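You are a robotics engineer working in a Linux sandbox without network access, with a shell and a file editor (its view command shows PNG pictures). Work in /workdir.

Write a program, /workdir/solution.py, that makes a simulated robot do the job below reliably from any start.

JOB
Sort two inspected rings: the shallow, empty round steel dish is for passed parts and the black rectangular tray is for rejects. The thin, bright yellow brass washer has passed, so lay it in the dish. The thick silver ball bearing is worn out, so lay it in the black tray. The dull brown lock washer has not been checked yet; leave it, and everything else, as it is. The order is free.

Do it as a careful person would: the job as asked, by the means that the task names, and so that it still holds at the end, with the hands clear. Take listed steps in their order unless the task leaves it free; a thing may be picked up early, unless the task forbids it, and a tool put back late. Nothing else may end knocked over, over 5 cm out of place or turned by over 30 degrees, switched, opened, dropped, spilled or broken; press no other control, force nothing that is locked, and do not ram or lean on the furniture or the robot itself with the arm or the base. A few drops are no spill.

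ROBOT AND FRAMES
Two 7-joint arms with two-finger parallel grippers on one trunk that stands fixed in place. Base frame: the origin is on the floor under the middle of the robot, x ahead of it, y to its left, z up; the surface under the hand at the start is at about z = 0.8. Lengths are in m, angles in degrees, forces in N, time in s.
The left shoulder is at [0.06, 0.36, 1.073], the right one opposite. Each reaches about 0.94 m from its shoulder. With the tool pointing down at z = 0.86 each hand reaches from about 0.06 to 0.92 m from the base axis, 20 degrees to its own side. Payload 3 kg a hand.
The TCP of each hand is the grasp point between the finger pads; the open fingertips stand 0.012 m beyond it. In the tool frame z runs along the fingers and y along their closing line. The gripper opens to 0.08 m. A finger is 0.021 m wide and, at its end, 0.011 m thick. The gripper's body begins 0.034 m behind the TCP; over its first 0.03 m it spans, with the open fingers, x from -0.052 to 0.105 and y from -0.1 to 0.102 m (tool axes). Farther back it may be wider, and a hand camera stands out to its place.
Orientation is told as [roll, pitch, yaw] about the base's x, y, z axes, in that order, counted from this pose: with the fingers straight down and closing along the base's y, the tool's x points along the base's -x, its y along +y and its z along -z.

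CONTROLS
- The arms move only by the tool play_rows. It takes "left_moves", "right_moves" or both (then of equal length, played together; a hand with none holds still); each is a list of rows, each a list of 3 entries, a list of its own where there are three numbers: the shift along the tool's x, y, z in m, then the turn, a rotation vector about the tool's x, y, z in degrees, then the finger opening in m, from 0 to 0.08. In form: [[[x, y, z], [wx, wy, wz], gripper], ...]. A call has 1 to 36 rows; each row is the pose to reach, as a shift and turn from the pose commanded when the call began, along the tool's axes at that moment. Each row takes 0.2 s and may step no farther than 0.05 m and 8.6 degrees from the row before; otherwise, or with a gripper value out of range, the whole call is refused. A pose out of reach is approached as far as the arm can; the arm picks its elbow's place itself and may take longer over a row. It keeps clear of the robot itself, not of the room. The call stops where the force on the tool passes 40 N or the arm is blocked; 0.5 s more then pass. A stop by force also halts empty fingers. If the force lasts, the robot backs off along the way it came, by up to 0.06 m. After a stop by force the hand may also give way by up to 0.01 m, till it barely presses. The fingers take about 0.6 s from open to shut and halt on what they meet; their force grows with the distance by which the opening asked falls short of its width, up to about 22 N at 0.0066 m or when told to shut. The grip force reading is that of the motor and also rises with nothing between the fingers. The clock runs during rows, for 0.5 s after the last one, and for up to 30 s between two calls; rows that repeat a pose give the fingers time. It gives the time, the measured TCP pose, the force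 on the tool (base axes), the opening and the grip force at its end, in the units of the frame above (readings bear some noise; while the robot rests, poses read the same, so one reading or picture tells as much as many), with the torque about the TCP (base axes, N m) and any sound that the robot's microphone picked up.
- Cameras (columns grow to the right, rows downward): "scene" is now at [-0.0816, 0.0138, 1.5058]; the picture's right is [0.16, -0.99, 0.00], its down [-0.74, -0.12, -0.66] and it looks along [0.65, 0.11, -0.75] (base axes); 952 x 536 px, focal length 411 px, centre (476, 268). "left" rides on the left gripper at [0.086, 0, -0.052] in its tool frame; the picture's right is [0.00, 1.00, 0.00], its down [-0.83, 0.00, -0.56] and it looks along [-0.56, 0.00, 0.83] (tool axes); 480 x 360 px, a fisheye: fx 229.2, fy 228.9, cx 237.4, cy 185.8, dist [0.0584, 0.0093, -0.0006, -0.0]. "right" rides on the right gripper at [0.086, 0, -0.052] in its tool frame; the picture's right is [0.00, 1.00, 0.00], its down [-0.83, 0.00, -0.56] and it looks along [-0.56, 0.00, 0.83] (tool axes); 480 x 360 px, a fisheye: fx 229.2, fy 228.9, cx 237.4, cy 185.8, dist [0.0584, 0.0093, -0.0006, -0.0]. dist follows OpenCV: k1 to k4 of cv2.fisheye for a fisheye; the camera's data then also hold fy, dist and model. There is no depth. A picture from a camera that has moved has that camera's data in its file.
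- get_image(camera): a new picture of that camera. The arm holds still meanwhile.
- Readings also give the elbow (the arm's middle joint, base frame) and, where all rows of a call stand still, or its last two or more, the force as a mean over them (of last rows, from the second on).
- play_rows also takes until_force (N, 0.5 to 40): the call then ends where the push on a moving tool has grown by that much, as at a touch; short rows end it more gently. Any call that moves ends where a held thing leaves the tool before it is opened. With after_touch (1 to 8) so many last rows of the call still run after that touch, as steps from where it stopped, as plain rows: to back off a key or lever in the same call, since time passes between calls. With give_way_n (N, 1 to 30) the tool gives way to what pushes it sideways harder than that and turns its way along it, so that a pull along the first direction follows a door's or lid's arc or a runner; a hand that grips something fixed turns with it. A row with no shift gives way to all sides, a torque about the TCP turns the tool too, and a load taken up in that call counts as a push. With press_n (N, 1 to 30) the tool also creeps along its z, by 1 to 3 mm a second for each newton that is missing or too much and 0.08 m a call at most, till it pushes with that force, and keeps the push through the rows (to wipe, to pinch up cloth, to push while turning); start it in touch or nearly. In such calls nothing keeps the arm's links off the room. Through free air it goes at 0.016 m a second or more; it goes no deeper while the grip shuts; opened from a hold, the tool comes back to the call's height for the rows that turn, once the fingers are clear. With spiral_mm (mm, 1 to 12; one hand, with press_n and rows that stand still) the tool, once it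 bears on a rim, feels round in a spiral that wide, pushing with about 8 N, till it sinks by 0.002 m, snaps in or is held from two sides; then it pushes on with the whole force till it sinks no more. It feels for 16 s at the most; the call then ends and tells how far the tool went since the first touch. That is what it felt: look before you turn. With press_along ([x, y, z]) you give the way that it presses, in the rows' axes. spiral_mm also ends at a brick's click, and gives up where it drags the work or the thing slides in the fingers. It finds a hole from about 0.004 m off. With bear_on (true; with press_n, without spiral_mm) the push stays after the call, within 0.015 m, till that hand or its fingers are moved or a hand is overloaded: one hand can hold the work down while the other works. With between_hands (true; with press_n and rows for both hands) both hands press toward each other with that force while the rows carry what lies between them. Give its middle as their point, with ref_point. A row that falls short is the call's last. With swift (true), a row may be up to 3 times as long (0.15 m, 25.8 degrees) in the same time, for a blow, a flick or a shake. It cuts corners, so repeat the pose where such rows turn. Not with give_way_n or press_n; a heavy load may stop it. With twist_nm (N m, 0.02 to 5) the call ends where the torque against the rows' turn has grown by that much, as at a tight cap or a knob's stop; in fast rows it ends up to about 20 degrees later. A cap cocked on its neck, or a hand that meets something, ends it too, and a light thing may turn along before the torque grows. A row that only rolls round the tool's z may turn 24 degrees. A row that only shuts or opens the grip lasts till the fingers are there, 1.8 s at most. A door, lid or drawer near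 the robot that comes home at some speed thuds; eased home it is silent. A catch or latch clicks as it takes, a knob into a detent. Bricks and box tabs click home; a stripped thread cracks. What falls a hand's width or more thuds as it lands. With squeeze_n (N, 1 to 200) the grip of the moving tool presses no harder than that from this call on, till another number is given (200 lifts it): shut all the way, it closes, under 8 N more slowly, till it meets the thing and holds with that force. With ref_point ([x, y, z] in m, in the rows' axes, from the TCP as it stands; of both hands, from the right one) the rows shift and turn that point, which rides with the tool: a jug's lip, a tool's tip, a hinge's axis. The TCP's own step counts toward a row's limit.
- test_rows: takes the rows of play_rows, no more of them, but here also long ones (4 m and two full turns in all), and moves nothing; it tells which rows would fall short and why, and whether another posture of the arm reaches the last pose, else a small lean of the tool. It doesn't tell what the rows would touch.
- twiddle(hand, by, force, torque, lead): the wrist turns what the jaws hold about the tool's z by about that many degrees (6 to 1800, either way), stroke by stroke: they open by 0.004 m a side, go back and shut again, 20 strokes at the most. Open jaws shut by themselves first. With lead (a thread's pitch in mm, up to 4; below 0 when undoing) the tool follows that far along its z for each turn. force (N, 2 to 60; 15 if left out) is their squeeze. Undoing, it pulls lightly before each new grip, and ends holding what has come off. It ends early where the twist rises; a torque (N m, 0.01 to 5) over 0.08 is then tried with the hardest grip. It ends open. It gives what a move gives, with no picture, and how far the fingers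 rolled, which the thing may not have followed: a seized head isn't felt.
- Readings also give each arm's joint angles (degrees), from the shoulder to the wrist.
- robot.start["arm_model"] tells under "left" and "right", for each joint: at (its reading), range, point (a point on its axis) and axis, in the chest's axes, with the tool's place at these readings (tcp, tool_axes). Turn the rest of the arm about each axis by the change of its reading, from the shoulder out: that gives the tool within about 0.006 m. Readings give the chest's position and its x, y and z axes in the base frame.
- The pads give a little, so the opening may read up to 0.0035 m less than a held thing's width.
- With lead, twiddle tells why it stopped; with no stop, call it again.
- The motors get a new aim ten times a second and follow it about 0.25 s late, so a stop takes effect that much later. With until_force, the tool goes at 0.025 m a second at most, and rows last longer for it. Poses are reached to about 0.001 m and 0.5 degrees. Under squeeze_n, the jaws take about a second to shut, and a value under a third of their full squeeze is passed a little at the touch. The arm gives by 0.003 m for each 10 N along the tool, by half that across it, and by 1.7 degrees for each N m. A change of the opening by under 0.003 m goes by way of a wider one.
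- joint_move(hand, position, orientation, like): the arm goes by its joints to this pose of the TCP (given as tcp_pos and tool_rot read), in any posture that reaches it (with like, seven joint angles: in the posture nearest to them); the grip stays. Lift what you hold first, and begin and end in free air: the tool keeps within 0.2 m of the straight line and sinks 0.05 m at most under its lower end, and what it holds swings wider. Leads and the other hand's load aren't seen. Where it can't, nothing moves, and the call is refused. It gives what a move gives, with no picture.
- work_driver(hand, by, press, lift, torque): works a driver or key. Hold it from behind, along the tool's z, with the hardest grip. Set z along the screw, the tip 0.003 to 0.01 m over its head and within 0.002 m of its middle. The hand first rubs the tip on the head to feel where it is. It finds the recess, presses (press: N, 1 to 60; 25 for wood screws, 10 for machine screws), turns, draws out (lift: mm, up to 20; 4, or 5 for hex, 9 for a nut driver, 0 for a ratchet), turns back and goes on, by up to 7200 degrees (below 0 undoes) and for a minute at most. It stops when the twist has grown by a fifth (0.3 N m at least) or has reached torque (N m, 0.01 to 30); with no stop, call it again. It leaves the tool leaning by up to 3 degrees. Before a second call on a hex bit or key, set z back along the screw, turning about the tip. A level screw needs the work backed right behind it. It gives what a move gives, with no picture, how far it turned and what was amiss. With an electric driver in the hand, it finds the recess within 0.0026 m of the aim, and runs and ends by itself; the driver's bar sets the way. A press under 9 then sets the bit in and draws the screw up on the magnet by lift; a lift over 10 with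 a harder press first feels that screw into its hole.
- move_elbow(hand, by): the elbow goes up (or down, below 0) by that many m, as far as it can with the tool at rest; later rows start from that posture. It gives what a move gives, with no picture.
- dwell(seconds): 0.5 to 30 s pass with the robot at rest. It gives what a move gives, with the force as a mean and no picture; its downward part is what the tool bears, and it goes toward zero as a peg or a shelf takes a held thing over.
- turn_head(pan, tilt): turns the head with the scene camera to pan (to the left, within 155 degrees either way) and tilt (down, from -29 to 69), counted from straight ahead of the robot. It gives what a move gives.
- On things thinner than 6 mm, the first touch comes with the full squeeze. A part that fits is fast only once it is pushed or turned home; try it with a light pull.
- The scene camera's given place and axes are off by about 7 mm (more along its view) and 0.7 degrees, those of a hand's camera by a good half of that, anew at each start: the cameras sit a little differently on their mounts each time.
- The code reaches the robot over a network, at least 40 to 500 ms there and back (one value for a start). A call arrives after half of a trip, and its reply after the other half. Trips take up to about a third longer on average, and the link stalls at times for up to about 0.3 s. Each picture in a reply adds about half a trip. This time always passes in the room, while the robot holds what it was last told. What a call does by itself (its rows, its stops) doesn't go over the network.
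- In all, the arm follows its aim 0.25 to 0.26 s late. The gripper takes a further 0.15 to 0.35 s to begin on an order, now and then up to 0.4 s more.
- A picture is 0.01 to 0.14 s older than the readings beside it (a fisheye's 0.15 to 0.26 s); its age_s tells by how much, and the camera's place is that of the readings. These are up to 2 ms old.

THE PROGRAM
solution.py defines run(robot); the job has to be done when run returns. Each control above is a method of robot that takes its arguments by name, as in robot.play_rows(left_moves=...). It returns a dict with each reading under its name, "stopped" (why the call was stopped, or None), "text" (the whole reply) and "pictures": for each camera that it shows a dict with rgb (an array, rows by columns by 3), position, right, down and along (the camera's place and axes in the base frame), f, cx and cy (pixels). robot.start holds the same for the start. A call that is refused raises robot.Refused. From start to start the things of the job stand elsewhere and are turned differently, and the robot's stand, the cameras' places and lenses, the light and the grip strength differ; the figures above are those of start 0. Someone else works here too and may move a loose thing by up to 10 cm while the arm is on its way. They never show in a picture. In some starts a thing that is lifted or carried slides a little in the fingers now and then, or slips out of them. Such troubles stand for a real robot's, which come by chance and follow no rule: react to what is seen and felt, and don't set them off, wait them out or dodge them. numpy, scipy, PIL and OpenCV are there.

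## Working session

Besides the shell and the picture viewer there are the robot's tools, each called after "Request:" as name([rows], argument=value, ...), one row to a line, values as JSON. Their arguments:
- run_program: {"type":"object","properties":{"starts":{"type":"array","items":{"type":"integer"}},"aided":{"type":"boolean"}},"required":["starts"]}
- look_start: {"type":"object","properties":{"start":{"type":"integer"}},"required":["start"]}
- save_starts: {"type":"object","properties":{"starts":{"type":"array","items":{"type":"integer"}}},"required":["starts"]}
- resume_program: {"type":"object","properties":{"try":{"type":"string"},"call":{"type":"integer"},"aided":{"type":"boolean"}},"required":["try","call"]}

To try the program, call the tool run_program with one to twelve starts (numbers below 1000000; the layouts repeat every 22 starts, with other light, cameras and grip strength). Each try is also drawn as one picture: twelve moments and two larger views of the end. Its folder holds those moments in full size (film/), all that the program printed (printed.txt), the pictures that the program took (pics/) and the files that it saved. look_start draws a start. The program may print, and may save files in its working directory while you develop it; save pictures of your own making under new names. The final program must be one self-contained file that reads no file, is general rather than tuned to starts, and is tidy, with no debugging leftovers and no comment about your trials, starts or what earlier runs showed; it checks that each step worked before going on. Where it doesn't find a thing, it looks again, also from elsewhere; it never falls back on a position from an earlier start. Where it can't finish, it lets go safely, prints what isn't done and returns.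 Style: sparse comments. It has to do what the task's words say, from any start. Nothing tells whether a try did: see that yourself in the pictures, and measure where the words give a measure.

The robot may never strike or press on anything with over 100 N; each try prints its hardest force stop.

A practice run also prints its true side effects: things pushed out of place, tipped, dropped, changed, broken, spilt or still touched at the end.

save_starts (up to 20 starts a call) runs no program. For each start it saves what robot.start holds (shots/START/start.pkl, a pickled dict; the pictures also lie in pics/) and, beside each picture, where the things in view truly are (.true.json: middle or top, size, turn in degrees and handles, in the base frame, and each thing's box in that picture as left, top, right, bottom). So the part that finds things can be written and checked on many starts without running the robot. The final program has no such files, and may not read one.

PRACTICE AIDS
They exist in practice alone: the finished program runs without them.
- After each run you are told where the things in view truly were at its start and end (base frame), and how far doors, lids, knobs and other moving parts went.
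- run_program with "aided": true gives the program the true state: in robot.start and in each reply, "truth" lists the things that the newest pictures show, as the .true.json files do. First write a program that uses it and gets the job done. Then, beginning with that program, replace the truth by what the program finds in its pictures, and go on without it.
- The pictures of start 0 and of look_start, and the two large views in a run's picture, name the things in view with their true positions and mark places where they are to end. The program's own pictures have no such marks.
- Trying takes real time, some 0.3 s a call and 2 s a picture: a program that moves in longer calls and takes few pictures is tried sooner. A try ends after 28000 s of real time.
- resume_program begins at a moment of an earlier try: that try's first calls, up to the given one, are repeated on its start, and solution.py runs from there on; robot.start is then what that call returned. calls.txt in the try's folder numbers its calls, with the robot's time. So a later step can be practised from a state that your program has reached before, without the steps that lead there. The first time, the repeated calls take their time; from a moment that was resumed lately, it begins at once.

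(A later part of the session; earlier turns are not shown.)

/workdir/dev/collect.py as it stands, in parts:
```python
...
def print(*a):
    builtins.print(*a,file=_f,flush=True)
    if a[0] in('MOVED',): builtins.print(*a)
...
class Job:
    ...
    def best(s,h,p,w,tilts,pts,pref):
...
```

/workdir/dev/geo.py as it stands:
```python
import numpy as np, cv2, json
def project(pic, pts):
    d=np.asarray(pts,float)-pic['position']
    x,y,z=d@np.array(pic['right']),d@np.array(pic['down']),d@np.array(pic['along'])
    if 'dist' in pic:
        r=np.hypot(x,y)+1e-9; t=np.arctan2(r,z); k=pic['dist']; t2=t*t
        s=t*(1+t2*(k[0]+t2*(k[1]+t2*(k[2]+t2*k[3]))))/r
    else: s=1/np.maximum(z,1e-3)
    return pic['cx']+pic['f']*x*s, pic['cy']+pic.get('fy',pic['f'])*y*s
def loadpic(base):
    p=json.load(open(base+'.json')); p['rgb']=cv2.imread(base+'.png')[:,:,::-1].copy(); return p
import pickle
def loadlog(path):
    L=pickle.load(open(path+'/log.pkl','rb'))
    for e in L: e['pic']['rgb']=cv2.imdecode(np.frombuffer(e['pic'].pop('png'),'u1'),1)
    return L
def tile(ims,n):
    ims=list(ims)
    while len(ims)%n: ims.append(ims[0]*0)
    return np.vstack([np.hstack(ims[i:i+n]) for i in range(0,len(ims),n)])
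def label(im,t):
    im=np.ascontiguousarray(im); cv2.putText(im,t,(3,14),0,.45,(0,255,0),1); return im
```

Request:
run_program(starts=[45,46,47,48,50,52,53,54,55,56], aided=true)

```text
start 45: the program ran to its end; ended at 131 s after 79 calls; force stops 0; side effects: none; picture: runs/006_start45/film.png
truly, at the start (base frame, m): brass washer middle [0.552, -0.056, 0.801], turned 25.0 degrees; soak dish top [0.831, -0.107, 0.804], turned 162.0 degrees; worn ball bearing middle [0.465, -0.085, 0.804], turned 163.0 degrees; drain tray top [0.74, 0.267, 0.804], turned -90.0 degrees; long flange bolt middle [0.628, 0.216, 0.808], turned 6.0 degrees; long flange bolt middle [0.709, 0.206, 0.808], turned -9.0 degrees; drain tray middle [0.74, 0.267, 0.825], turned -90.0 degrees; long flange bolt middle [0.691, 0.336, 0.808], turned -66.0 degrees; front sprocket middle [0.785, 0.224, 0.807], turned -88.0 degrees; worn ball bearing inner race middle [0.465, -0.085, 0.804], turned to 0.0 degrees (shut 0.0, open 360.0); long flange bolt middle [0.793, 0.278, 0.808], turned 41.0 degrees; lock washer middle [0.75, 0.05, 0.801], turned -90.0 degrees; cardboard scrap middle [0.718, -0.335, 0.802]; rusty nut middle [0.869, 0.218, 0.81], turned -88.0 degrees; foil seal middle [0.822, 0.459, 0.801]; clean steel dish middle [0.831, -0.107, 0.818], turned 162.0 degrees
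truly, at the end (base frame, m): soak dish top [0.831, -0.107, 0.804], turned 162.0 degrees; worn ball bearing middle [0.738, 0.268, 0.808], turned -85.0 degrees; drain tray top [0.74, 0.267, 0.804], turned -90.0 degrees; shop rag middle [0.508, 0.608, 0.801]
truly, parts that move: worn ball bearing inner race turns from 0 (shut) to 360 (open) degrees: 0 at the start, 0 to 0.2 on the way, 0.1 at the end; left carton flap turns from 0 (shut) to 190 (open) degrees: -0 at the start, -0 to -0 on the way, -0 at the end; right carton flap turns from 0 (shut) to 190 (open) degrees: -0 at the start, -0 to -0 on the way, -0 at the end

start 46: the program ran to its end; ended at 92 s after 62 calls; force stops 0; side effects: none; picture: runs/006_start46/film.png
truly, at the start (base frame, m): brass washer middle [0.703, -0.044, 0.801], turned 87.0 degrees; soak dish top [0.832, -0.086, 0.804], turned 101.0 degrees; worn ball bearing middle [0.622, -0.058, 0.804], turned 132.0 degrees; drain tray top [0.69, 0.217, 0.804], turned -90.0 degrees; long flange bolt middle [0.578, 0.166, 0.808], turned 6.0 degrees; long flange bolt middle [0.641, 0.286, 0.808], turned -66.0 degrees; drain tray middle [0.69, 0.217, 0.825], turned -90.0 degrees; long flange bolt middle [0.659, 0.156, 0.808], turned -9.0 degrees; long flange bolt middle [0.743, 0.228, 0.808], turned 41.0 degrees; front sprocket middle [0.735, 0.174, 0.807], turned -88.0 degrees; cardboard scrap middle [0.668, -0.385, 0.802]; worn ball bearing inner race middle [0.622, -0.058, 0.804], turned to 0.0 degrees (shut 0.0, open 360.0); rusty nut middle [0.819, 0.168, 0.81], turned -88.0 degrees; foil seal middle [0.772, 0.409, 0.801]; lock washer middle [0.7, 0.0, 0.801], turned -90.0 degrees; left carton flap middle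 [0.908, -0.387, 1.017], turned to -0.0 degrees (shut 0.0, open 190.0)
truly, at the end (base frame, m): soak dish top [0.832, -0.086, 0.804], turned 101.0 degrees; worn ball bearing middle [0.691, 0.217, 0.808], turned 125.0 degrees; drain tray top [0.69, 0.217, 0.804], turned -90.0 degrees; shop rag middle [0.458, 0.558, 0.801]; cardboard scrap middle [0.668, -0.385, 0.802]; long flange bolt middle [0.641, 0.286, 0.808], turned -66.0 degrees; bronze bush middle [0.49, 0.8, 0.837], slid to 0.0 (shut 0.0, open 0.012)
truly, parts that move: worn ball bearing inner race turns from 0 (shut) to 360 (open) degrees: 0 at the start, 0 to 0 on the way, 0 at the end; left carton flap turns from 0 (shut) to 190 (open) degrees: -0 at the start, -0 to -0 on the way, -0 at the end; bronze bush slides from 0 (shut) to 12 (open) mm: 0 at the start, 0 to 0 on the way, 0 at the end

start 47: the program ran to its end; ended at 103 s after 67 calls; force stops 0; side effects: none; picture: runs/006_start47/film.png
truly, at the start (base frame, m): brass washer middle [0.751, -0.041, 0.801], turned 46.0 degrees; soak dish top [0.884, -0.085, 0.804], turned -24.0 degrees; worn ball bearing middle [0.582, -0.168, 0.804], turned -49.0 degrees; drain tray top [0.74, 0.267, 0.804], turned -90.0 degrees; long flange bolt middle [0.628, 0.216, 0.808], turned 6.0 degrees; long flange bolt middle [0.709, 0.206, 0.808], turned -9.0 degrees; drain tray middle [0.74, 0.267, 0.825], turned -90.0 degrees; front sprocket middle [0.785, 0.224, 0.807], turned -88.0 degrees; long flange bolt middle [0.691, 0.336, 0.808], turned -66.0 degrees; long flange bolt middle [0.793, 0.278, 0.808], turned 41.0 degrees; lock washer middle [0.75, 0.05, 0.801], turned -90.0 degrees; rusty nut middle [0.869, 0.218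, 0.81], turned -88.0 degrees; cardboard scrap middle [0.718, -0.335, 0.802]; worn ball bearing inner race middle [0.582, -0.168, 0.804], turned to 0.0 degrees (shut 0.0, open 360.0); foil seal middle [0.822, 0.46, 0.801]; right carton flap middle [0.92, -0.486, 1.017], turned to -0.0 degrees (shut 0.0, open 190.0)
truly, at the end (base frame, m): soak dish top [0.884, -0.086, 0.804], turned -24.0 degrees; worn ball bearing middle [0.74, 0.266, 0.808], turned -57.0 degrees; drain tray top [0.74, 0.267, 0.804], turned -90.0 degrees; shop rag middle [0.508, 0.608, 0.801]
truly, parts that move: worn ball bearing inner race turns from 0 (shut) to 360 (open) degrees: 0 at the start, 0 to 0 on the way, 0 at the end; right carton flap turns from 0 (shut) to 190 (open) degrees: -0 at the start, -0 to -0 on the way, -0 at the end; left carton flap turns from 0 (shut) to 190 (open) degrees: -0 at the start, -0 to -0 on the way, -0 at the end
MOVED brass washer [0.751, -0.041, 0.801] [0.669, -0.029, 0.801] 0 51.0 t 23.8

start 48: the program ran to its end; ended at 174 s after 96 calls; force stops 1, the hardest at 40 N; side effects: none; picture: runs/006_start48/film.png
truly, at the start (base frame, m): brass washer middle [0.503, -0.138, 0.801], turned -54.0 degrees; soak dish top [0.668, -0.205, 0.804], turned 44.0 degrees; worn ball bearing middle [0.516, -0.064, 0.804], turned 171.0 degrees; drain tray top [0.74, 0.217, 0.804], turned -90.0 degrees; clean steel dish middle [0.668, -0.205, 0.818], turned 44.0 degrees; long flange bolt middle [0.628, 0.166, 0.808], turned 6.0 degrees; long flange bolt middle [0.709, 0.156, 0.808], turned -9.0 degrees; drain tray middle [0.74, 0.217, 0.825], turned -90.0 degrees; worn ball bearing inner race middle [0.516, -0.064, 0.804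], turned to 0.0 degrees (shut 0.0, open 360.0); front sprocket middle [0.785, 0.174, 0.807], turned -88.0 degrees; long flange bolt middle [0.691, 0.286, 0.808], turned -66.0 degrees; long flange bolt middle [0.793, 0.228, 0.808], turned 41.0 degrees; cardboard scrap middle [0.718, -0.385, 0.802]; lock washer middle [0.75, 0.0, 0.801], turned -90.0 degrees; rusty nut middle [0.869, 0.168, 0.81], turned -88.0 degrees; foil seal middle [0.822, 0.409, 0.801]
truly, at the end (base frame, m): brass washer middle [0.667, -0.206, 0.805], turned -59.0 degrees; soak dish top [0.668, -0.206, 0.804], turned 44.0 degrees; worn ball bearing middle [0.738, 0.217, 0.808], turned 166.0 degrees; drain tray top [0.74, 0.217, 0.804], turned -90.0 degrees; shop rag middle [0.508, 0.558, 0.801]
truly, parts that move: worn ball bearing inner race turns from 0 (shut) to 360 (open) degrees: 0 at the start, -0.1 to 0 on the way, -0.1 at the end; left carton flap turns from 0 (shut) to 190 (open) degrees: -0 at the start, -0 to -0 on the way, -0 at the end; right carton flap turns from 0 (shut) to 190 (open) degrees: -0 at the start, -0 to -0 on the way, -0 at the end

start 50: the program ran to its end; ended at 104 s after 62 calls; force stops 0; side effects: none; picture: runs/006_start50/film.png
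truly, at the start (base frame, m): brass washer middle [0.382, -0.142, 0.801], turned -125.0 degrees; soak dish top [0.788, -0.101, 0.804], turned -24.0 degrees; worn ball bearing middle [0.483, -0.096, 0.804], turned 137.0 degrees; drain tray top [0.69, 0.267, 0.804], turned -90.0 degrees; long flange bolt middle [0.578, 0.216, 0.808], turned 6.0 degrees; cardboard scrap middle [0.668, -0.335, 0.802]; left carton flap middle [0.908, -0.337, 1.017], turned to -0.0 degrees (shut 0.0, open 190.0); long flange bolt middle [0.659, 0.206, 0.808], turned -9.0 degrees; right carton flap middle [0.87, -0.486, 1.017], turned to -0.0 degrees (shut 0.0, open 190.0); drain tray middle [0.69, 0.267, 0.825], turned -90.0 degrees; lock washer middle [0.7, 0.05, 0.801], turned -90.0 degrees; worn ball bearing inner race middle [0.483, -0.096, 0.804], turned to 0.0 degrees (shut 0.0, open 360.0); front sprocket middle [0.735, 0.224, 0.807], turned -88.0 degrees; long flange bolt middle [0.641, 0.336, 0.808], turned -66.0 degrees; long flange bolt middle [0.743, 0.278, 0.808], turned 41.0 degrees; parts carton middle [0.889, -0.412, 0.907], turned 166.0 degrees
truly, at the end (base frame, m): soak dish top [0.788, -0.101, 0.804], turned -24.0 degrees; worn ball bearing middle [0.69, 0.267, 0.808], turned 110.0 degrees; drain tray top [0.69, 0.267, 0.804], turned -90.0 degrees; shop rag middle [0.458, 0.608, 0.801]; long flange bolt middle [0.641, 0.336, 0.808], turned -66.0 degrees; long flange bolt middle [0.578, 0.216, 0.808], turned 6.0 degrees; cardboard scrap middle [0.668, -0.335, 0.802]
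truly, parts that move: left carton flap turns from 0 (shut) to 190 (open) degrees: -0 at the start, -0 to -0 on the way, -0 at the end; right carton flap turns from 0 (shut) to 190 (open) degrees: -0 at the start, -0 to -0 on the way, -0 at the end; worn ball bearing inner race turns from 0 (shut) to 360 (open) degrees: 0 at the start, 0 to 0 on the way, 0 at the end

start 52: the program ran to its end; ended at 99 s after 67 calls; force stops 0; side effects: none; picture: runs/006_start52/film.png
truly, at the start (base frame, m): brass washer middle [0.674, -0.194, 0.801], turned 63.0 degrees; soak dish top [0.837, -0.119, 0.804], turned -46.0 degrees; worn ball bearing middle [0.52, -0.176, 0.804], turned 48.0 degrees; drain tray top [0.655, 0.212, 0.804], turned 83.0 degrees; drain tray middle [0.655, 0.212, 0.825], turned 83.0 degrees; long flange bolt middle [0.695, 0.138, 0.808], turned 107.0 degrees; long flange bolt middle [0.601, 0.208, 0.808], turned -146.0 degrees; front sprocket middle [0.615, 0.26, 0.807], turned 85.0 degrees; long flange bolt middle [0.693, 0.27, 0.808], turned 164.0 degrees; long flange bolt middle [0.772, 0.25, 0.808], turned 179.0 degrees; rusty nut middle [0.532, 0.276, 0.81], turned 85.0 degrees; lock washer middle [0.7, 0.0, 0.801], turned -90.0 degrees; worn ball bearing inner race middle [0.52, -0.176, 0.804], turned to 0.0 degrees (shut 0.0, open 360.0); cardboard scrap middle [0.668, -0.385, 0.802]; foil seal middle [0.772, 0.41, 0.801]; hose clip piece middle [0.828, 0.422, 0.801], turned -100.0 degrees
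truly, at the end (base frame, m): soak dish top [0.837, -0.12, 0.804], turned -46.0 degrees; worn ball bearing middle [0.654, 0.213, 0.808], turned 53.0 degrees; drain tray top [0.655, 0.212, 0.804], turned 83.0 degrees; shop rag middle [0.458, 0.558, 0.801]; rusty nut middle [0.532, 0.276, 0.81], turned 85.0 degrees; cardboard scrap middle [0.668, -0.385, 0.802]; front sprocket middle [0.615, 0.26, 0.807], turned 85.0 degrees; bronze bush middle [0.49, 0.8, 0.837], slid to 0.0 (shut 0.0, open 0.012); long flange bolt middle [0.601, 0.208, 0.808], turned -146.0 degrees
truly, parts that move: worn ball bearing inner race turns from 0 (shut) to 360 (open) degrees: 0 at the start, 0 to 0 on the way, 0 at the end; left carton flap turns from 0 (shut) to 190 (open) degrees: -0 at the start, -0 to -0 on the way, -0 at the end; bronze bush slides from 0 (shut) to 12 (open) mm: 0 at the start, 0 to 0 on the way, 0 at the end; right carton flap turns from 0 (shut) to 190 (open) degrees: -0 at the start, -0 to -0 on the way, -0 at the end
MOVED brass washer [0.674, -0.194, 0.801] [0.669, -0.097, 0.801] 0 31.0 t 22.3
MOVED gasket chip [1.084, -0.321, 0.801] [0.872, 0.444, 0.801] 0 -27.0 t 81.4

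start 53: the program ran to its end; ended at 92 s after 62 calls; force stops 0; side effects: none; picture: runs/006_start53/film.png
truly, at the start (base frame, m): brass washer middle [0.435, -0.089, 0.801], turned 174.0 degrees; soak dish top [0.864, -0.118, 0.804], turned -135.0 degrees; worn ball bearing middle [0.646, -0.102, 0.804], turned -86.0 degrees; drain tray top [0.74, 0.217, 0.804], turned -90.0 degrees; long flange bolt middle [0.628, 0.166, 0.808], turned 6.0 degrees; long flange bolt middle [0.709, 0.156, 0.808], turned -9.0 degrees; drain tray middle [0.74, 0.217, 0.825], turned -90.0 degrees; long flange bolt middle [0.691, 0.286, 0.808], turned -66.0 degrees; front sprocket middle [0.785, 0.174, 0.807], turned -88.0 degrees; long flange bolt middle [0.793, 0.228, 0.808], turned 41.0 degrees; lock washer middle [0.75, 0.0, 0.801], turned -90.0 degrees; rusty nut middle [0.869, 0.168, 0.81], turned -88.0 degrees; worn ball bearing inner race middle [0.646, -0.102, 0.804], turned to 0.0 degrees (shut 0.0, open 360.0); foil seal middle [0.822, 0.41, 0.801]; cardboard scrap middle [0.718, -0.385, 0.802]; hose clip piece middle [0.878, 0.422, 0.801], turned -100.0 degrees
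truly, at the end (base frame, m): soak dish top [0.864, -0.118, 0.804], turned -135.0 degrees; worn ball bearing middle [0.739, 0.215, 0.808], turned -90.0 degrees; drain tray top [0.74, 0.217, 0.804], turned -90.0 degrees; shop rag middle [0.508, 0.558, 0.801]
truly, parts that move: worn ball bearing inner race turns from 0 (shut) to 360 (open) degrees: 0 at the start, 0 to 0 on the way, 0 at the end; left carton flap turns from 0 (shut) to 190 (open) degrees: -0 at the start, -0 to -0 on the way, -0 at the end; right carton flap turns from 0 (shut) to 190 (open) degrees: -0 at the start, -0 to -0 on the way, -0 at the end

start 54: the program ran to its end; ended at 155 s after 95 calls; force stops 0; side effects: none; picture: runs/006_start54/film.png
truly, at the start (base frame, m): brass washer middle [0.454, -0.078, 0.801], turned 30.0 degrees; soak dish top [0.765, -0.183, 0.804], turned -148.0 degrees; worn ball bearing middle [0.591, -0.063, 0.804], turned 159.0 degrees; drain tray top [0.74, 0.167, 0.804], turned -90.0 degrees; long flange bolt middle [0.628, 0.116, 0.808], turned 6.0 degrees; long flange bolt middle [0.691, 0.236, 0.808], turned -66.0 degrees; drain tray middle [0.74, 0.167, 0.825], turned -90.0 degrees; long flange bolt middle [0.709, 0.106, 0.808], turned -9.0 degrees; worn ball bearing inner race middle [0.591, -0.063, 0.804], turned to 0.0 degrees (shut 0.0, open 360.0); long flange bolt middle [0.793, 0.178, 0.808], turned 41.0 degrees; front sprocket middle [0.785, 0.124, 0.807], turned -88.0 degrees; cardboard scrap middle [0.718, -0.435, 0.802]; shop rag middle [0.508, 0.508, 0.801]; clean steel dish middle [0.765, -0.183, 0.818], turned -148.0 degrees; foil seal middle [0.822, 0.359, 0.801]; rusty nut middle [0.869, 0.118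, 0.81], turned -88.0 degrees
truly, at the end (base frame, m): brass washer middle [0.451, -0.042, 0.801], turned 24.0 degrees; soak dish top [0.765, -0.183, 0.804], turned -148.0 degrees; worn ball bearing middle [0.739, 0.167, 0.808], turned 149.0 degrees; drain tray top [0.74, 0.167, 0.804], turned -90.0 degrees; shop rag middle [0.508, 0.508, 0.801]; bronze bush middle [0.54, 0.75, 0.837], slid to 0.0 (shut 0.0, open 0.012); sprocket hub middle [0.54, 0.75, 0.82], turned -90.0 degrees
truly, parts that move: worn ball bearing inner race turns from 0 (shut) to 360 (open) degrees: 0 at the start, 0 to 0 on the way, 0 at the end; bronze bush slides from 0 (shut) to 12 (open) mm: 0 at the start, 0 to 0 on the way, 0 at the end
MOVED brass washer [0.501, -0.097, 0.801] [0.45, -0.043, 0.801] 0 28.0 t 84.0

start 55: the program ran to its end; ended at 102 s after 67 calls; force stops 1, the hardest at 40 N; side effects: none; picture: runs/006_start55/film.png
truly, at the start (base frame, m): brass washer middle [0.545, -0.341, 0.801], turned 94.0 degrees; soak dish top [0.851, -0.205, 0.804], turned 150.0 degrees; worn ball bearing middle [0.452, -0.076, 0.804], turned 140.0 degrees; drain tray top [0.653, 0.198, 0.804], turned -174.0 degrees; rusty nut middle [0.616, 0.064, 0.81], turned -172.0 degrees; front sprocket middle [0.615, 0.148, 0.807], turned -172.0 degrees; long flange bolt middle [0.589, 0.222, 0.808], turned -94.0 degrees; drain tray middle [0.653, 0.198, 0.825], turned -174.0 degrees; long flange bolt middle [0.668, 0.146, 0.808], turned -44.0 degrees; cardboard scrap middle [0.718, -0.435, 0.802]; long flange bolt middle [0.591, 0.304, 0.808], turned -79.0 degrees; worn ball bearing inner race middle [0.452, -0.076, 0.804], turned to 0.0 degrees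 (shut 0.0, open 360.0); long flange bolt middle [0.717, 0.253, 0.808], turned -150.0 degrees; lock washer middle [0.75, -0.05, 0.801], turned -90.0 degrees; right carton flap middle [0.919, -0.587, 1.017], turned to -0.0 degrees (shut 0.0, open 190.0); left carton flap middle [0.958, -0.437, 1.017], turned to -0.0 degrees (shut 0.0, open 190.0)
truly, at the end (base frame, m): soak dish top [0.851, -0.205, 0.804], turned 150.0 degrees; worn ball bearing middle [0.653, 0.198, 0.808], turned 142.0 degrees; drain tray top [0.653, 0.198, 0.804], turned -174.0 degrees; shop rag middle [0.508, 0.508, 0.801]; long flange bolt middle [0.591, 0.304, 0.808], turned -79.0 degrees; bronze bush middle [0.54, 0.75, 0.837], slid to 0.0 (shut 0.0, open 0.012); sprocket hub middle [0.54, 0.75, 0.82], turned -90.0 degrees; long flange bolt middle [0.589, 0.222, 0.808], turned -94.0 degrees
truly, parts that move: worn ball bearing inner race turns from 0 (shut) to 360 (open) degrees: 0 at the start, 0 to 0 on the way, 0 at the end; right carton flap turns from 0 (shut) to 190 (open) degrees: -0 at the start, -0 to -0 on the way, -0 at the end; left carton flap turns from 0 (shut) to 190 (open) degrees: -0 at the start, -0 to -0 on the way, -0 at the end; bronze bush slides from 0 (shut) to 12 (open) mm: 0 at the start, 0 to 0 on the way, 0 at the end
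MOVED brass washer [0.545, -0.341, 0.801] [0.489, -0.303, 0.801] 0 103.0 t 22.5

start 56: the program crashed; ended at 105 s after 60 calls; force stops 0; side effects: none; picture: runs/006_start56/film.png
truly, at the start (base frame, m): brass washer middle [0.648, 0.002, 0.801], turned -16.0 degrees; soak dish top [0.682, -0.179, 0.804], turned 114.0 degrees; worn ball bearing middle [0.463, 0.03, 0.804], turned -155.0 degrees; drain tray top [0.74, 0.267, 0.804], turned -90.0 degrees; clean steel dish middle [0.682, -0.179, 0.818], turned 114.0 degrees; cardboard scrap middle [0.718, -0.335, 0.802]; long flange bolt middle [0.628, 0.216, 0.808], turned 6.0 degrees; worn ball bearing inner race middle [0.463, 0.03, 0.804], turned to 0.0 degrees (shut 0.0, open 360.0); left carton flap middle [0.958, -0.337, 1.017], turned to -0.0 degrees (shut 0.0, open 190.0); long flange bolt middle [0.709, 0.206, 0.808], turned -9.0 degrees; long flange bolt middle [0.691, 0.336, 0.808], turned -66.0 degrees; right carton flap middle [0.919, -0.487, 1.017], turned to -0.0 degrees (shut 0.0, open 190.0); drain tray middle [0.74, 0.267, 0.825], turned -90.0 degrees; parts carton middle [0.939, -0.412, 0.907], turned 166.0 degrees; front sprocket middle [0.785, 0.224, 0.807], turned -88.0 degrees; lock washer middle [0.75, 0.05, 0.801], turned -90.0 degrees
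truly, at the end (base frame, m): brass washer middle [0.682, -0.208, 0.805], turned 35.0 degrees; soak dish top [0.682, -0.179, 0.804], turned 114.0 degrees; worn ball bearing middle [0.463, 0.03, 0.804], turned -155.0 degrees; drain tray top [0.74, 0.267, 0.804], turned -90.0 degrees; clean steel dish middle [0.682, -0.179, 0.818], turned 114.0 degrees; cardboard scrap middle [0.718, -0.335, 0.802]; lock washer middle [0.75, 0.05, 0.801], turned -90.0 degrees; worn ball bearing inner race middle [0.463, 0.03, 0.804], turned to 0.0 degrees (shut 0.0, open 360.0); parts carton middle [0.939, -0.412, 0.907], turned 166.0 degrees; shop rag middle [0.508, 0.608, 0.801]; left carton flap middle [0.958, -0.337, 1.017], turned to -0.0 degrees (shut 0.0, open 190.0); long flange bolt middle [0.709, 0.206, 0.808], turned -9.0 degrees; long flange bolt middle [0.628, 0.216, 0.808], turned 6.0 degrees; front sprocket middle [0.785, 0.224, 0.807], turned -88.0 degrees; stator lead middle [1.101, -0.253, 0.804]; rusty nut middle [0.869, 0.218, 0.81], turned -88.0 degrees
truly, parts that move: worn ball bearing inner race turns from 0 (shut) to 360 (open) degrees: 0 at the start, 0 to 0 on the way, 0 at the end; left carton flap turns from 0 (shut) to 190 (open) degrees: -0 at the start, -0 to -0 on the way, -0 at the end; right carton flap turns from 0 (shut) to 190 (open) degrees: -0 at the start, -0 to -0 on the way, -0 at the end
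Traceback (most recent call last):
  File "solution.py", line 158, in run
    try: j.run()
         ~~~~~^^
  File "solution.py", line 144, in run
    s.turn(h,np.r_[g[:2],.83],b[1],b[2]); R=s.pose(h)[1]; assert s.pose(h)[0][2]<.85
                                                                 ^^^^^^^^^^^^^^^^^^^
AssertionError
```

```bash
cd /workdir/runs; for s in 45 48 54 55 56; do echo == $s; grep -E 'held thing|passed its|blocked|short|^LOST' 006_start$s/out.txt | grep ^GO | cut -c1-215; done; grep -B4 -A1 'passed its' 006_start48/out.txt 006_start55/out.txt -h | cut -c1-170
```

```text
== 45
GO left [-0.1, -0.2, -0.1] [ 0.465 -0.085  0.885] {} err [-1.3 -0.8 -0.7] [-0.3, -0.2, -18.1] w 0.0 t 77.2 stopped in row 9 (left hand): the held thing left the tool; the commanded pose is now the measured one
== 48
GO right [-0.5, -0.7, -0.5] [ 0.503 -0.138  0.885] {} err [ 0.6  0.3 -0.3] [0.0, 0.0, 11.5] w 0.0003 t 37.9 stopped in row 9 (right hand): the held thing left the tool; the commanded pose is now the measured one
GO right [0.6, -0.2, 0.1] [ 0.502 -0.139  0.885] {} err [ 0.2  0.2 -3.3] [0.0, 0.1, 11.6] w 0.0003 t 67.9 stopped in row 8 (right hand): the held thing left the tool; the commanded pose is now the measured one
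GO right [0.0, -0.3, -0.6] [ 0.502 -0.139  0.806] {'until_force': 3} err [ 0.3 -0.1  6.1] [0.0, 0.1, 11.5] w 0.0399 t 92.9 stopped in row 6 (right hand): the force on the tool passed its limit at 40 N (the readings 
== 54
GO right [0.6, -0.7, 0.5] [ 0.454 -0.078  0.885] {} err [ 0.2  0.2 -2. ] [0.0, 0.2, 20.4] w 0.0001 t 34.2 stopped in row 9 (right hand): the held thing left the tool; the commanded pose is now the measured one
GO right [0.6, 0.5, -0.6] [ 0.765 -0.183  0.9  ] {} err [-140.3   47.    -6.9] [-0.1, 0.3, 16.9] w 0.0 t 65.2 stopped in row 9 (right hand): the held thing left the tool; the commanded pose is now the measured one
GO right [-0.2, -0.1, -0.2] [ 0.45  -0.043  0.885] {} err [ 0.2  0.2 -0.2] [0.1, 0.0, 8.9] w 0.0 t 101.2 stopped in row 9 (right hand): the held thing left the tool; the commanded pose is now the measured one
== 55
GO left [0.1, 0.2, -0.3] [ 0.452 -0.076  0.806] {'until_force': 3} err [-0.2  0.1  6.3] [-0.1, 0.0, -18.0] w 0.0551 t 75.3 stopped in row 6 (left hand): the force on the tool passed its limit at 40 N (the readings a
== 56
GO right [0.0, 0.3, 0.2] [0.648 0.002 0.885] {} err [ 0.4 -0.6 -0.1] [0.0, 0.2, 16.6] w 0.0003 t 37.2 stopped in row 9 (right hand): the held thing left the tool; the commanded pose is now the measured one
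GO right [-0.6, -0.4, 1.1] [ 0.6014 -0.0275  1.07  ] {} err [  47.    28.7 -184.9] [0.2, -0.2, 16.3] w 0.0 t 70.9 stopped in row 1 (right hand): the held thing left the tool; the commanded pose is now the measured o
GO right [0.5, -0.4, -0.9] [ 0.682 -0.179  0.83 ] {} err [ 1.   0.1 24.6] [0.0, 0.1, 16.3] w 0.0 t 105.3 stopped in row 5 (right hand): the held thing left the tool; the commanded pose is now the measured one
GO right [0.4, 1.0, 0.7] [ 0.502 -0.139  1.   ] {} err [ 0.3  0.1 -1.2] [0.1, 0.3, 11.0] w 0.0399 t 81.9 None
GO right [0.3, 0.5, -0.6] [ 0.502 -0.139  0.92 ] {} err [ 1.2 -0.6  1.5] [0.0, -0.1, 12.0] w 0.0399 t 85.0 None
GO right [-0.9, 0.2, -1.2] [ 0.502 -0.139  0.835] {} err [ 0.  -0.3  0. ] [0.0, 0.1, 11.5] w 0.0399 t 88.2 None
GO right [-0.5, 0.4, -0.7] [ 0.502 -0.139  0.819] {} err [0.  0.6 0.1] [0.0, 0.0, 11.5] w 0.0399 t 90.9 None
GO right [0.0, -0.3, -0.6] [ 0.502 -0.139  0.806] {'until_force': 3} err [ 0.3 -0.1  6.1] [0.0, 0.1, 11.5] w 0.0399 t 92.9 stopped in row 6 (right hand): the force on the
GO right [0.5, 0.2, 0.4] [ 0.5023 -0.1391  0.8121] {} err [ 0.  -0.1  0.2] [0.0, 0.1, 11.5] w 0.0171 t 95.4 None
--
GO left [1.3, 0.7, 0.9] [ 0.452 -0.076  1.   ] {} err [-0.7 -0.1  0.6] [0.2, -0.1, -18.0] w 0.0551 t 66.5 None
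GO left [-0.1, 0.2, 0.1] [ 0.452 -0.076  0.92 ] {} err [ 0.4 -1.   0.1] [-0.1, 0.0, -18.0] w 0.0551 t 69.0 None
GO left [-0.1, -0.2, -1.0] [ 0.452 -0.076  0.835] {} err [-0.6  0.7 -0.9] [-0.1, 0.0, -18.0] w 0.0551 t 71.5 None
GO left [0.7, 0.0, -0.2] [ 0.452 -0.076  0.819] {} err [ 0.3  0.9 -0.3] [-0.2, 0.0, -18.0] w 0.0551 t 73.6 None
GO left [0.1, 0.2, -0.3] [ 0.452 -0.076  0.806] {'until_force': 3} err [-0.2  0.1  6.3] [-0.1, 0.0, -18.0] w 0.0551 t 75.3 stopped in row 6 (left hand): the force on the 
GO left [-0.2, 0.2, 0.7] [ 0.4518 -0.0759  0.8123] {} err [ 0.   0.1 -0.1] [-0.1, 0.0, -18.0] w 0.0304 t 77.4 None
```

```bash
cd /workdir/dev; cat >> geo.py <<'E'
import glob
def birds(pic,c,half,res,z):
    g=np.arange(-half,half+res/2,res); X,Y=np.meshgrid(g,g,indexing='ij')
    u,v=project(pic,np.stack([c[0]+X,c[1]+Y,z+0*X],-1))
    return cv2.remap(pic['rgb'],u.astype('f4'),v.astype('f4'),cv2.INTER_CUBIC)
def alllogs(pat='../runs/00[56]*'):
    return {d.split('/')[-1]:loadlog(d) for d in sorted(glob.glob(pat)) if glob.glob(d+'/log.pkl')}
def at(e,n):
    t=e['known'].get(n)
    return None if t is None else np.array(t.get('centre',t.get('top')))
E
python3 - <<'E'
from geo import *
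A=alllogs()
rows=[]
for k,L in A.items():
    r=[]
    for n,z in (('brass washer',.802),('worn ball bearing',.809)):
        es=[e for e in L if e['tag']=='survey']
        for t in('hover','low'):
            c=[e for e in L if e['tag']==t and np.linalg.norm(np.array(e['read'][e['cam']+'_tcp_pos'][:2])-at(e,n)[:2])<.01]
            es.append(c[0] if c else L[0])
        for e in es: r.append(birds(e['pic'],at(e,n),.03,.0005,z)[:120,:120,::-1])
    e=[e for e in L if e['tag']=='survey'][0]; c=at(L[-1],'lock washer')
    r.append(birds(e['pic'],c if c is not None else [0,0],.03,.0005,.802)[:120,:120,::-1])
    rows.append(np.hstack(r))
cv2.imwrite('h.png',np.vstack(rows[:11]))
E
```

```text
(no output)
```

View /workdir/dev/h.png

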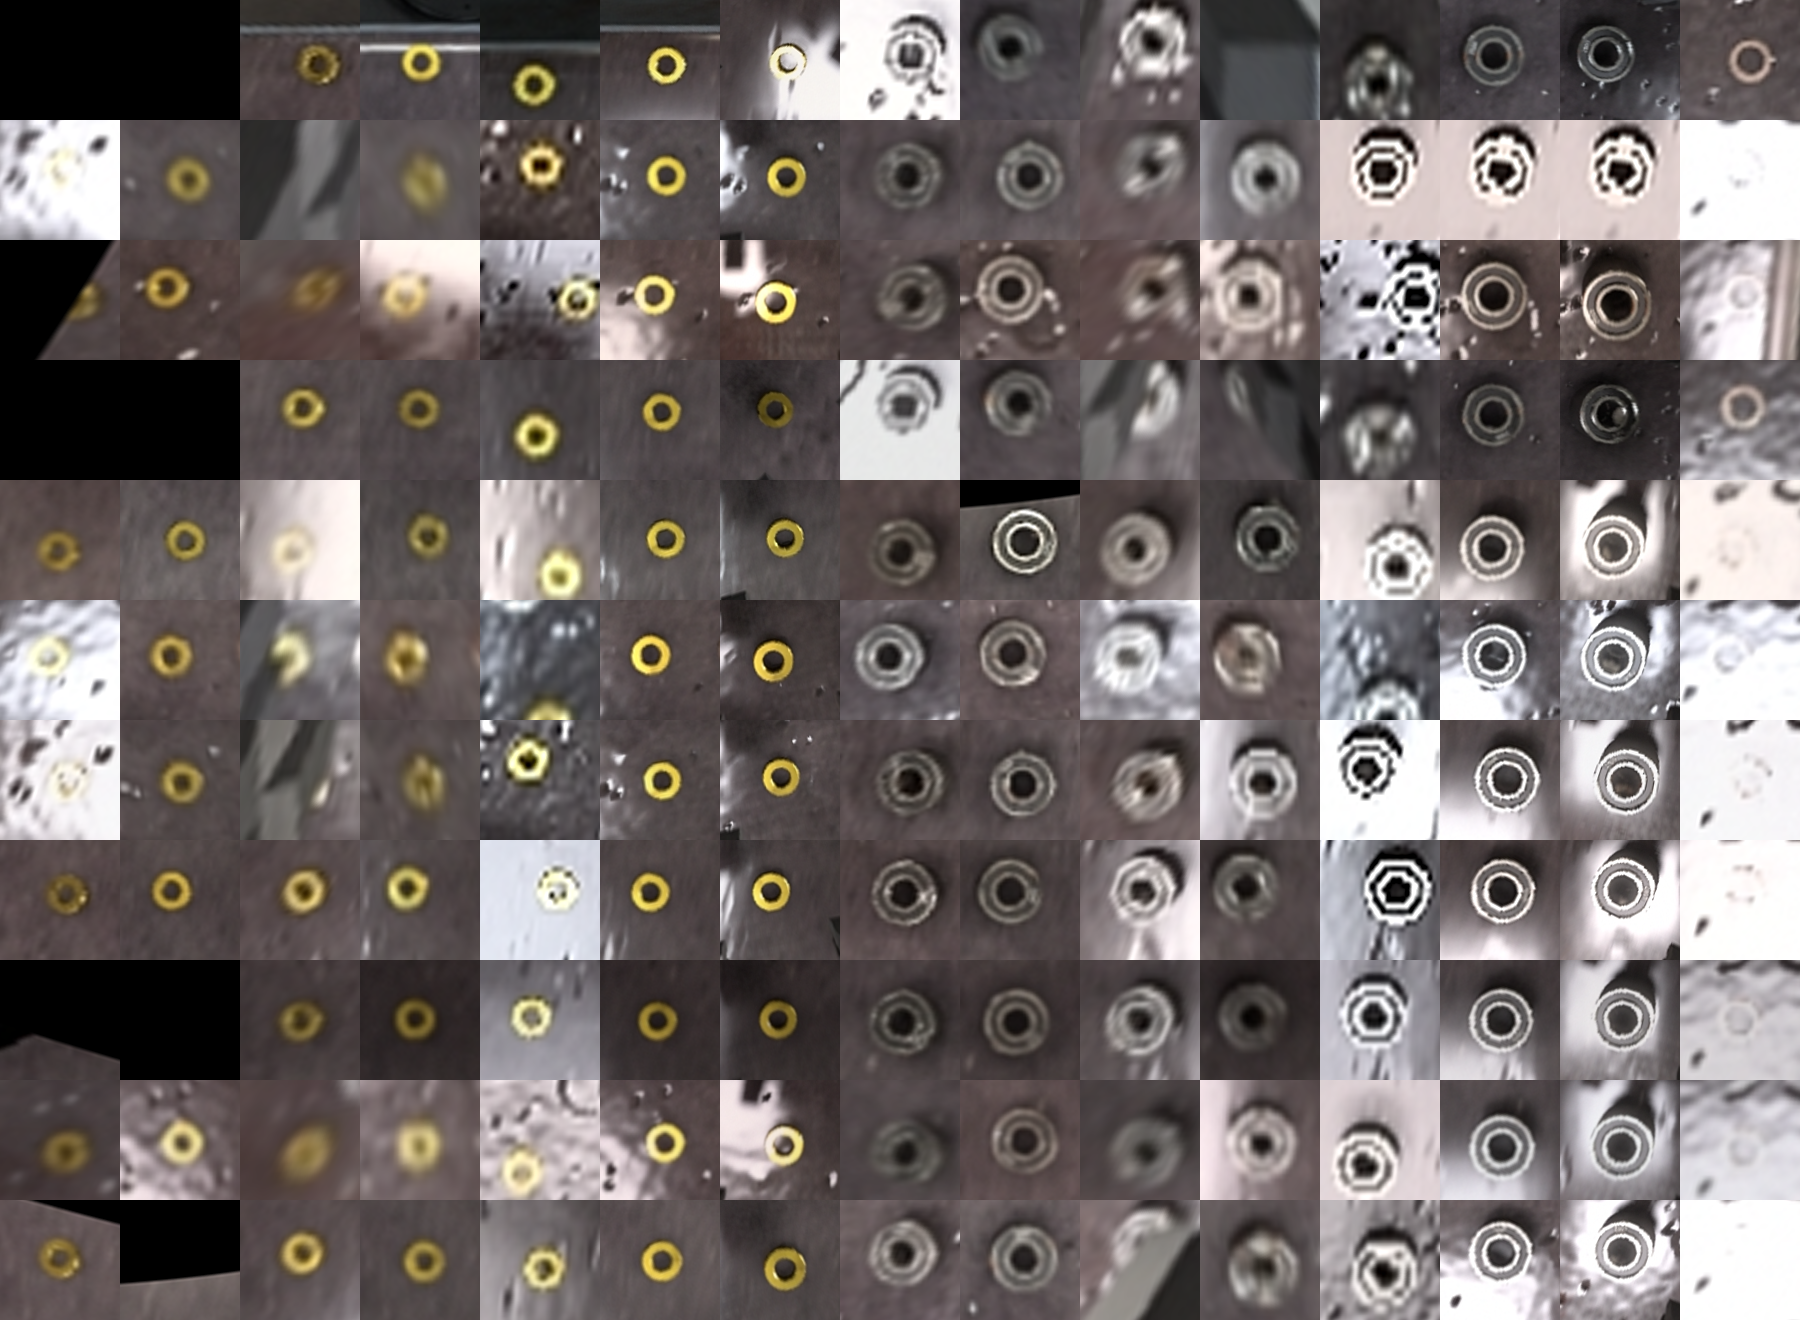

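```bash
cd /workdir/dev; python3 - <<'E'
from geo import *
A=alllogs()
seen=set()
for L in A.values():
    for n,t in L[-1]['known'].items():
        if n not in seen and 'size' in t: seen.add(n); print(n,t['size'],t.get('foot_top_z'),end=' | ')
print()
def polar(p,c,z,rs,n=32):
    a=np.arange(n)*2*np.pi/n
    u,v=project(p,np.stack([c[0]+rs[:,None]*np.cos(a),c[1]+rs[:,None]*np.sin(a),z+0*rs[:,None]*a],-1))
    return cv2.remap(p['rgb'].astype('f4'),u.astype('f4'),v.astype('f4'),cv2.INTER_LINEAR)
rs=np.arange(0,.022,.0005)
for n,z in (('worn ball bearing',.809),('brass washer',.8016)):
  P=[]
  for L in A.values():
    for e in L:
        if e['tag']=='low' and np.linalg.norm(np.array(e['read'][e['cam']+'_tcp_pos'][:2])-at(e,n)[:2])<.01:
            c=at(e,n); best=None
            for dx in np.arange(-.005,.0051,.0005):
              for dy in np.arange(-.005,.0051,.0005):
                q=polar(e['pic'],c[:2]+[dx,dy],z,rs).mean(2).mean(1); s=np.abs(np.diff(q)[:34]).sum()
                if best is None or s>best[0]: best=(s,q,dx,dy)
            P.append(best[1]/best[1][:33].max())
  print(n,np.round(np.median(P,0),2))
ims=[]
for k in list(A)[4:6]:
    L=A[k]; es=[e for e in L if e['tag']=='survey']
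    c=at(L[-1],'soak dish_top'); t=at(L[-1],'drain tray')
    for im,h in ((birds(es[1]['pic'],c,.1,.0005,.836),.1),(birds(es[1]['pic'],c,.1,.0005,.804),.1),(birds(es[0]['pic'],t,.2,.001,.85),.2),(birds(es[0]['pic'],t,.2,.001,.804),.2)):
        im=np.ascontiguousarray(im[:400,:400,::-1])
        for i in range(0,400,20): cv2.line(im,(i,197),(i,203),(0,255,0)); cv2.line(im,(197,i),(203,i),(0,255,0))
        ims.append(im)
cv2.imwrite('h.png',tile(ims,4))
E
```

```text
brass washer [0.019, 0.019, 0.002] [0.804, 0.806] | soak dish_top [0.101, 0.101] None | worn ball bearing [0.032, 0.032, 0.009] [0.804, 0.813] | drain tray_top [0.228, 0.328] None | clean steel dish [0.152, 0.148, 0.036] [0.8, 0.836] | drain tray [0.27, 0.35, 0.05] [0.8, 0.85] | front sprocket [0.06, 0.06, 0.007] [0.804, 0.811] | rusty nut [0.023, 0.023, 0.012] [0.804, 0.816] | parts carton [0.225, 0.3, 0.215] [0.8, 1.015] | lock washer [0.022, 0.022, 0.002] [0.8, 0.802] | gear-shift spindle [0.23, 0.049, 0.018] [0.774, 0.919] | wash basin [0.243, 0.243, 0.092] [0.8, 0.892] | drive gear [0.042, 0.042, 0.035] [0.804, 0.839] | kick-start shaft [0.122, 0.014, 0.014] [0.801, 0.819] | taped wire ends [0.029, 0.016, 0.009] [0.8, 0.809] | hose clip piece [0.024, 0.016, 0.003] [0.8, 0.803] | sprocket hub [0.064, 0.064, 0.04] [0.8, 0.84] | clutch pack [0.11, 0.11, 0.031] [0.804, 0.895] | gasket chip [0.02, 0.008, 0.001] [0.8, 0.801] | 
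worn ball bearing [0.22 0.23 0.24 0.25 0.25 0.26 0.26 0.27 0.27 0.29 0.29 0.3  0.31 0.34
 0.39 0.54 0.78 0.96 0.98 0.86 0.69 0.6  0.61 0.61 0.62 0.59 0.57 0.6
 0.72 0.9  0.96 0.94 0.83 0.75 0.71 0.65 0.65 0.66 0.65 0.65 0.65 0.65
 0.65 0.64]
brass washer [0.35 0.35 0.34 0.35 0.34 0.32 0.3  0.29 0.34 0.48 0.69 0.87 0.98 1.
 0.99 0.99 0.98 0.93 0.77 0.54 0.42 0.42 0.45 0.45 0.45 0.47 0.49 0.49
 0.49 0.5  0.5  0.5  0.51 0.51 0.51 0.51 0.52 0.52 0.52 0.52 0.52 0.52
 0.52 0.52]
```

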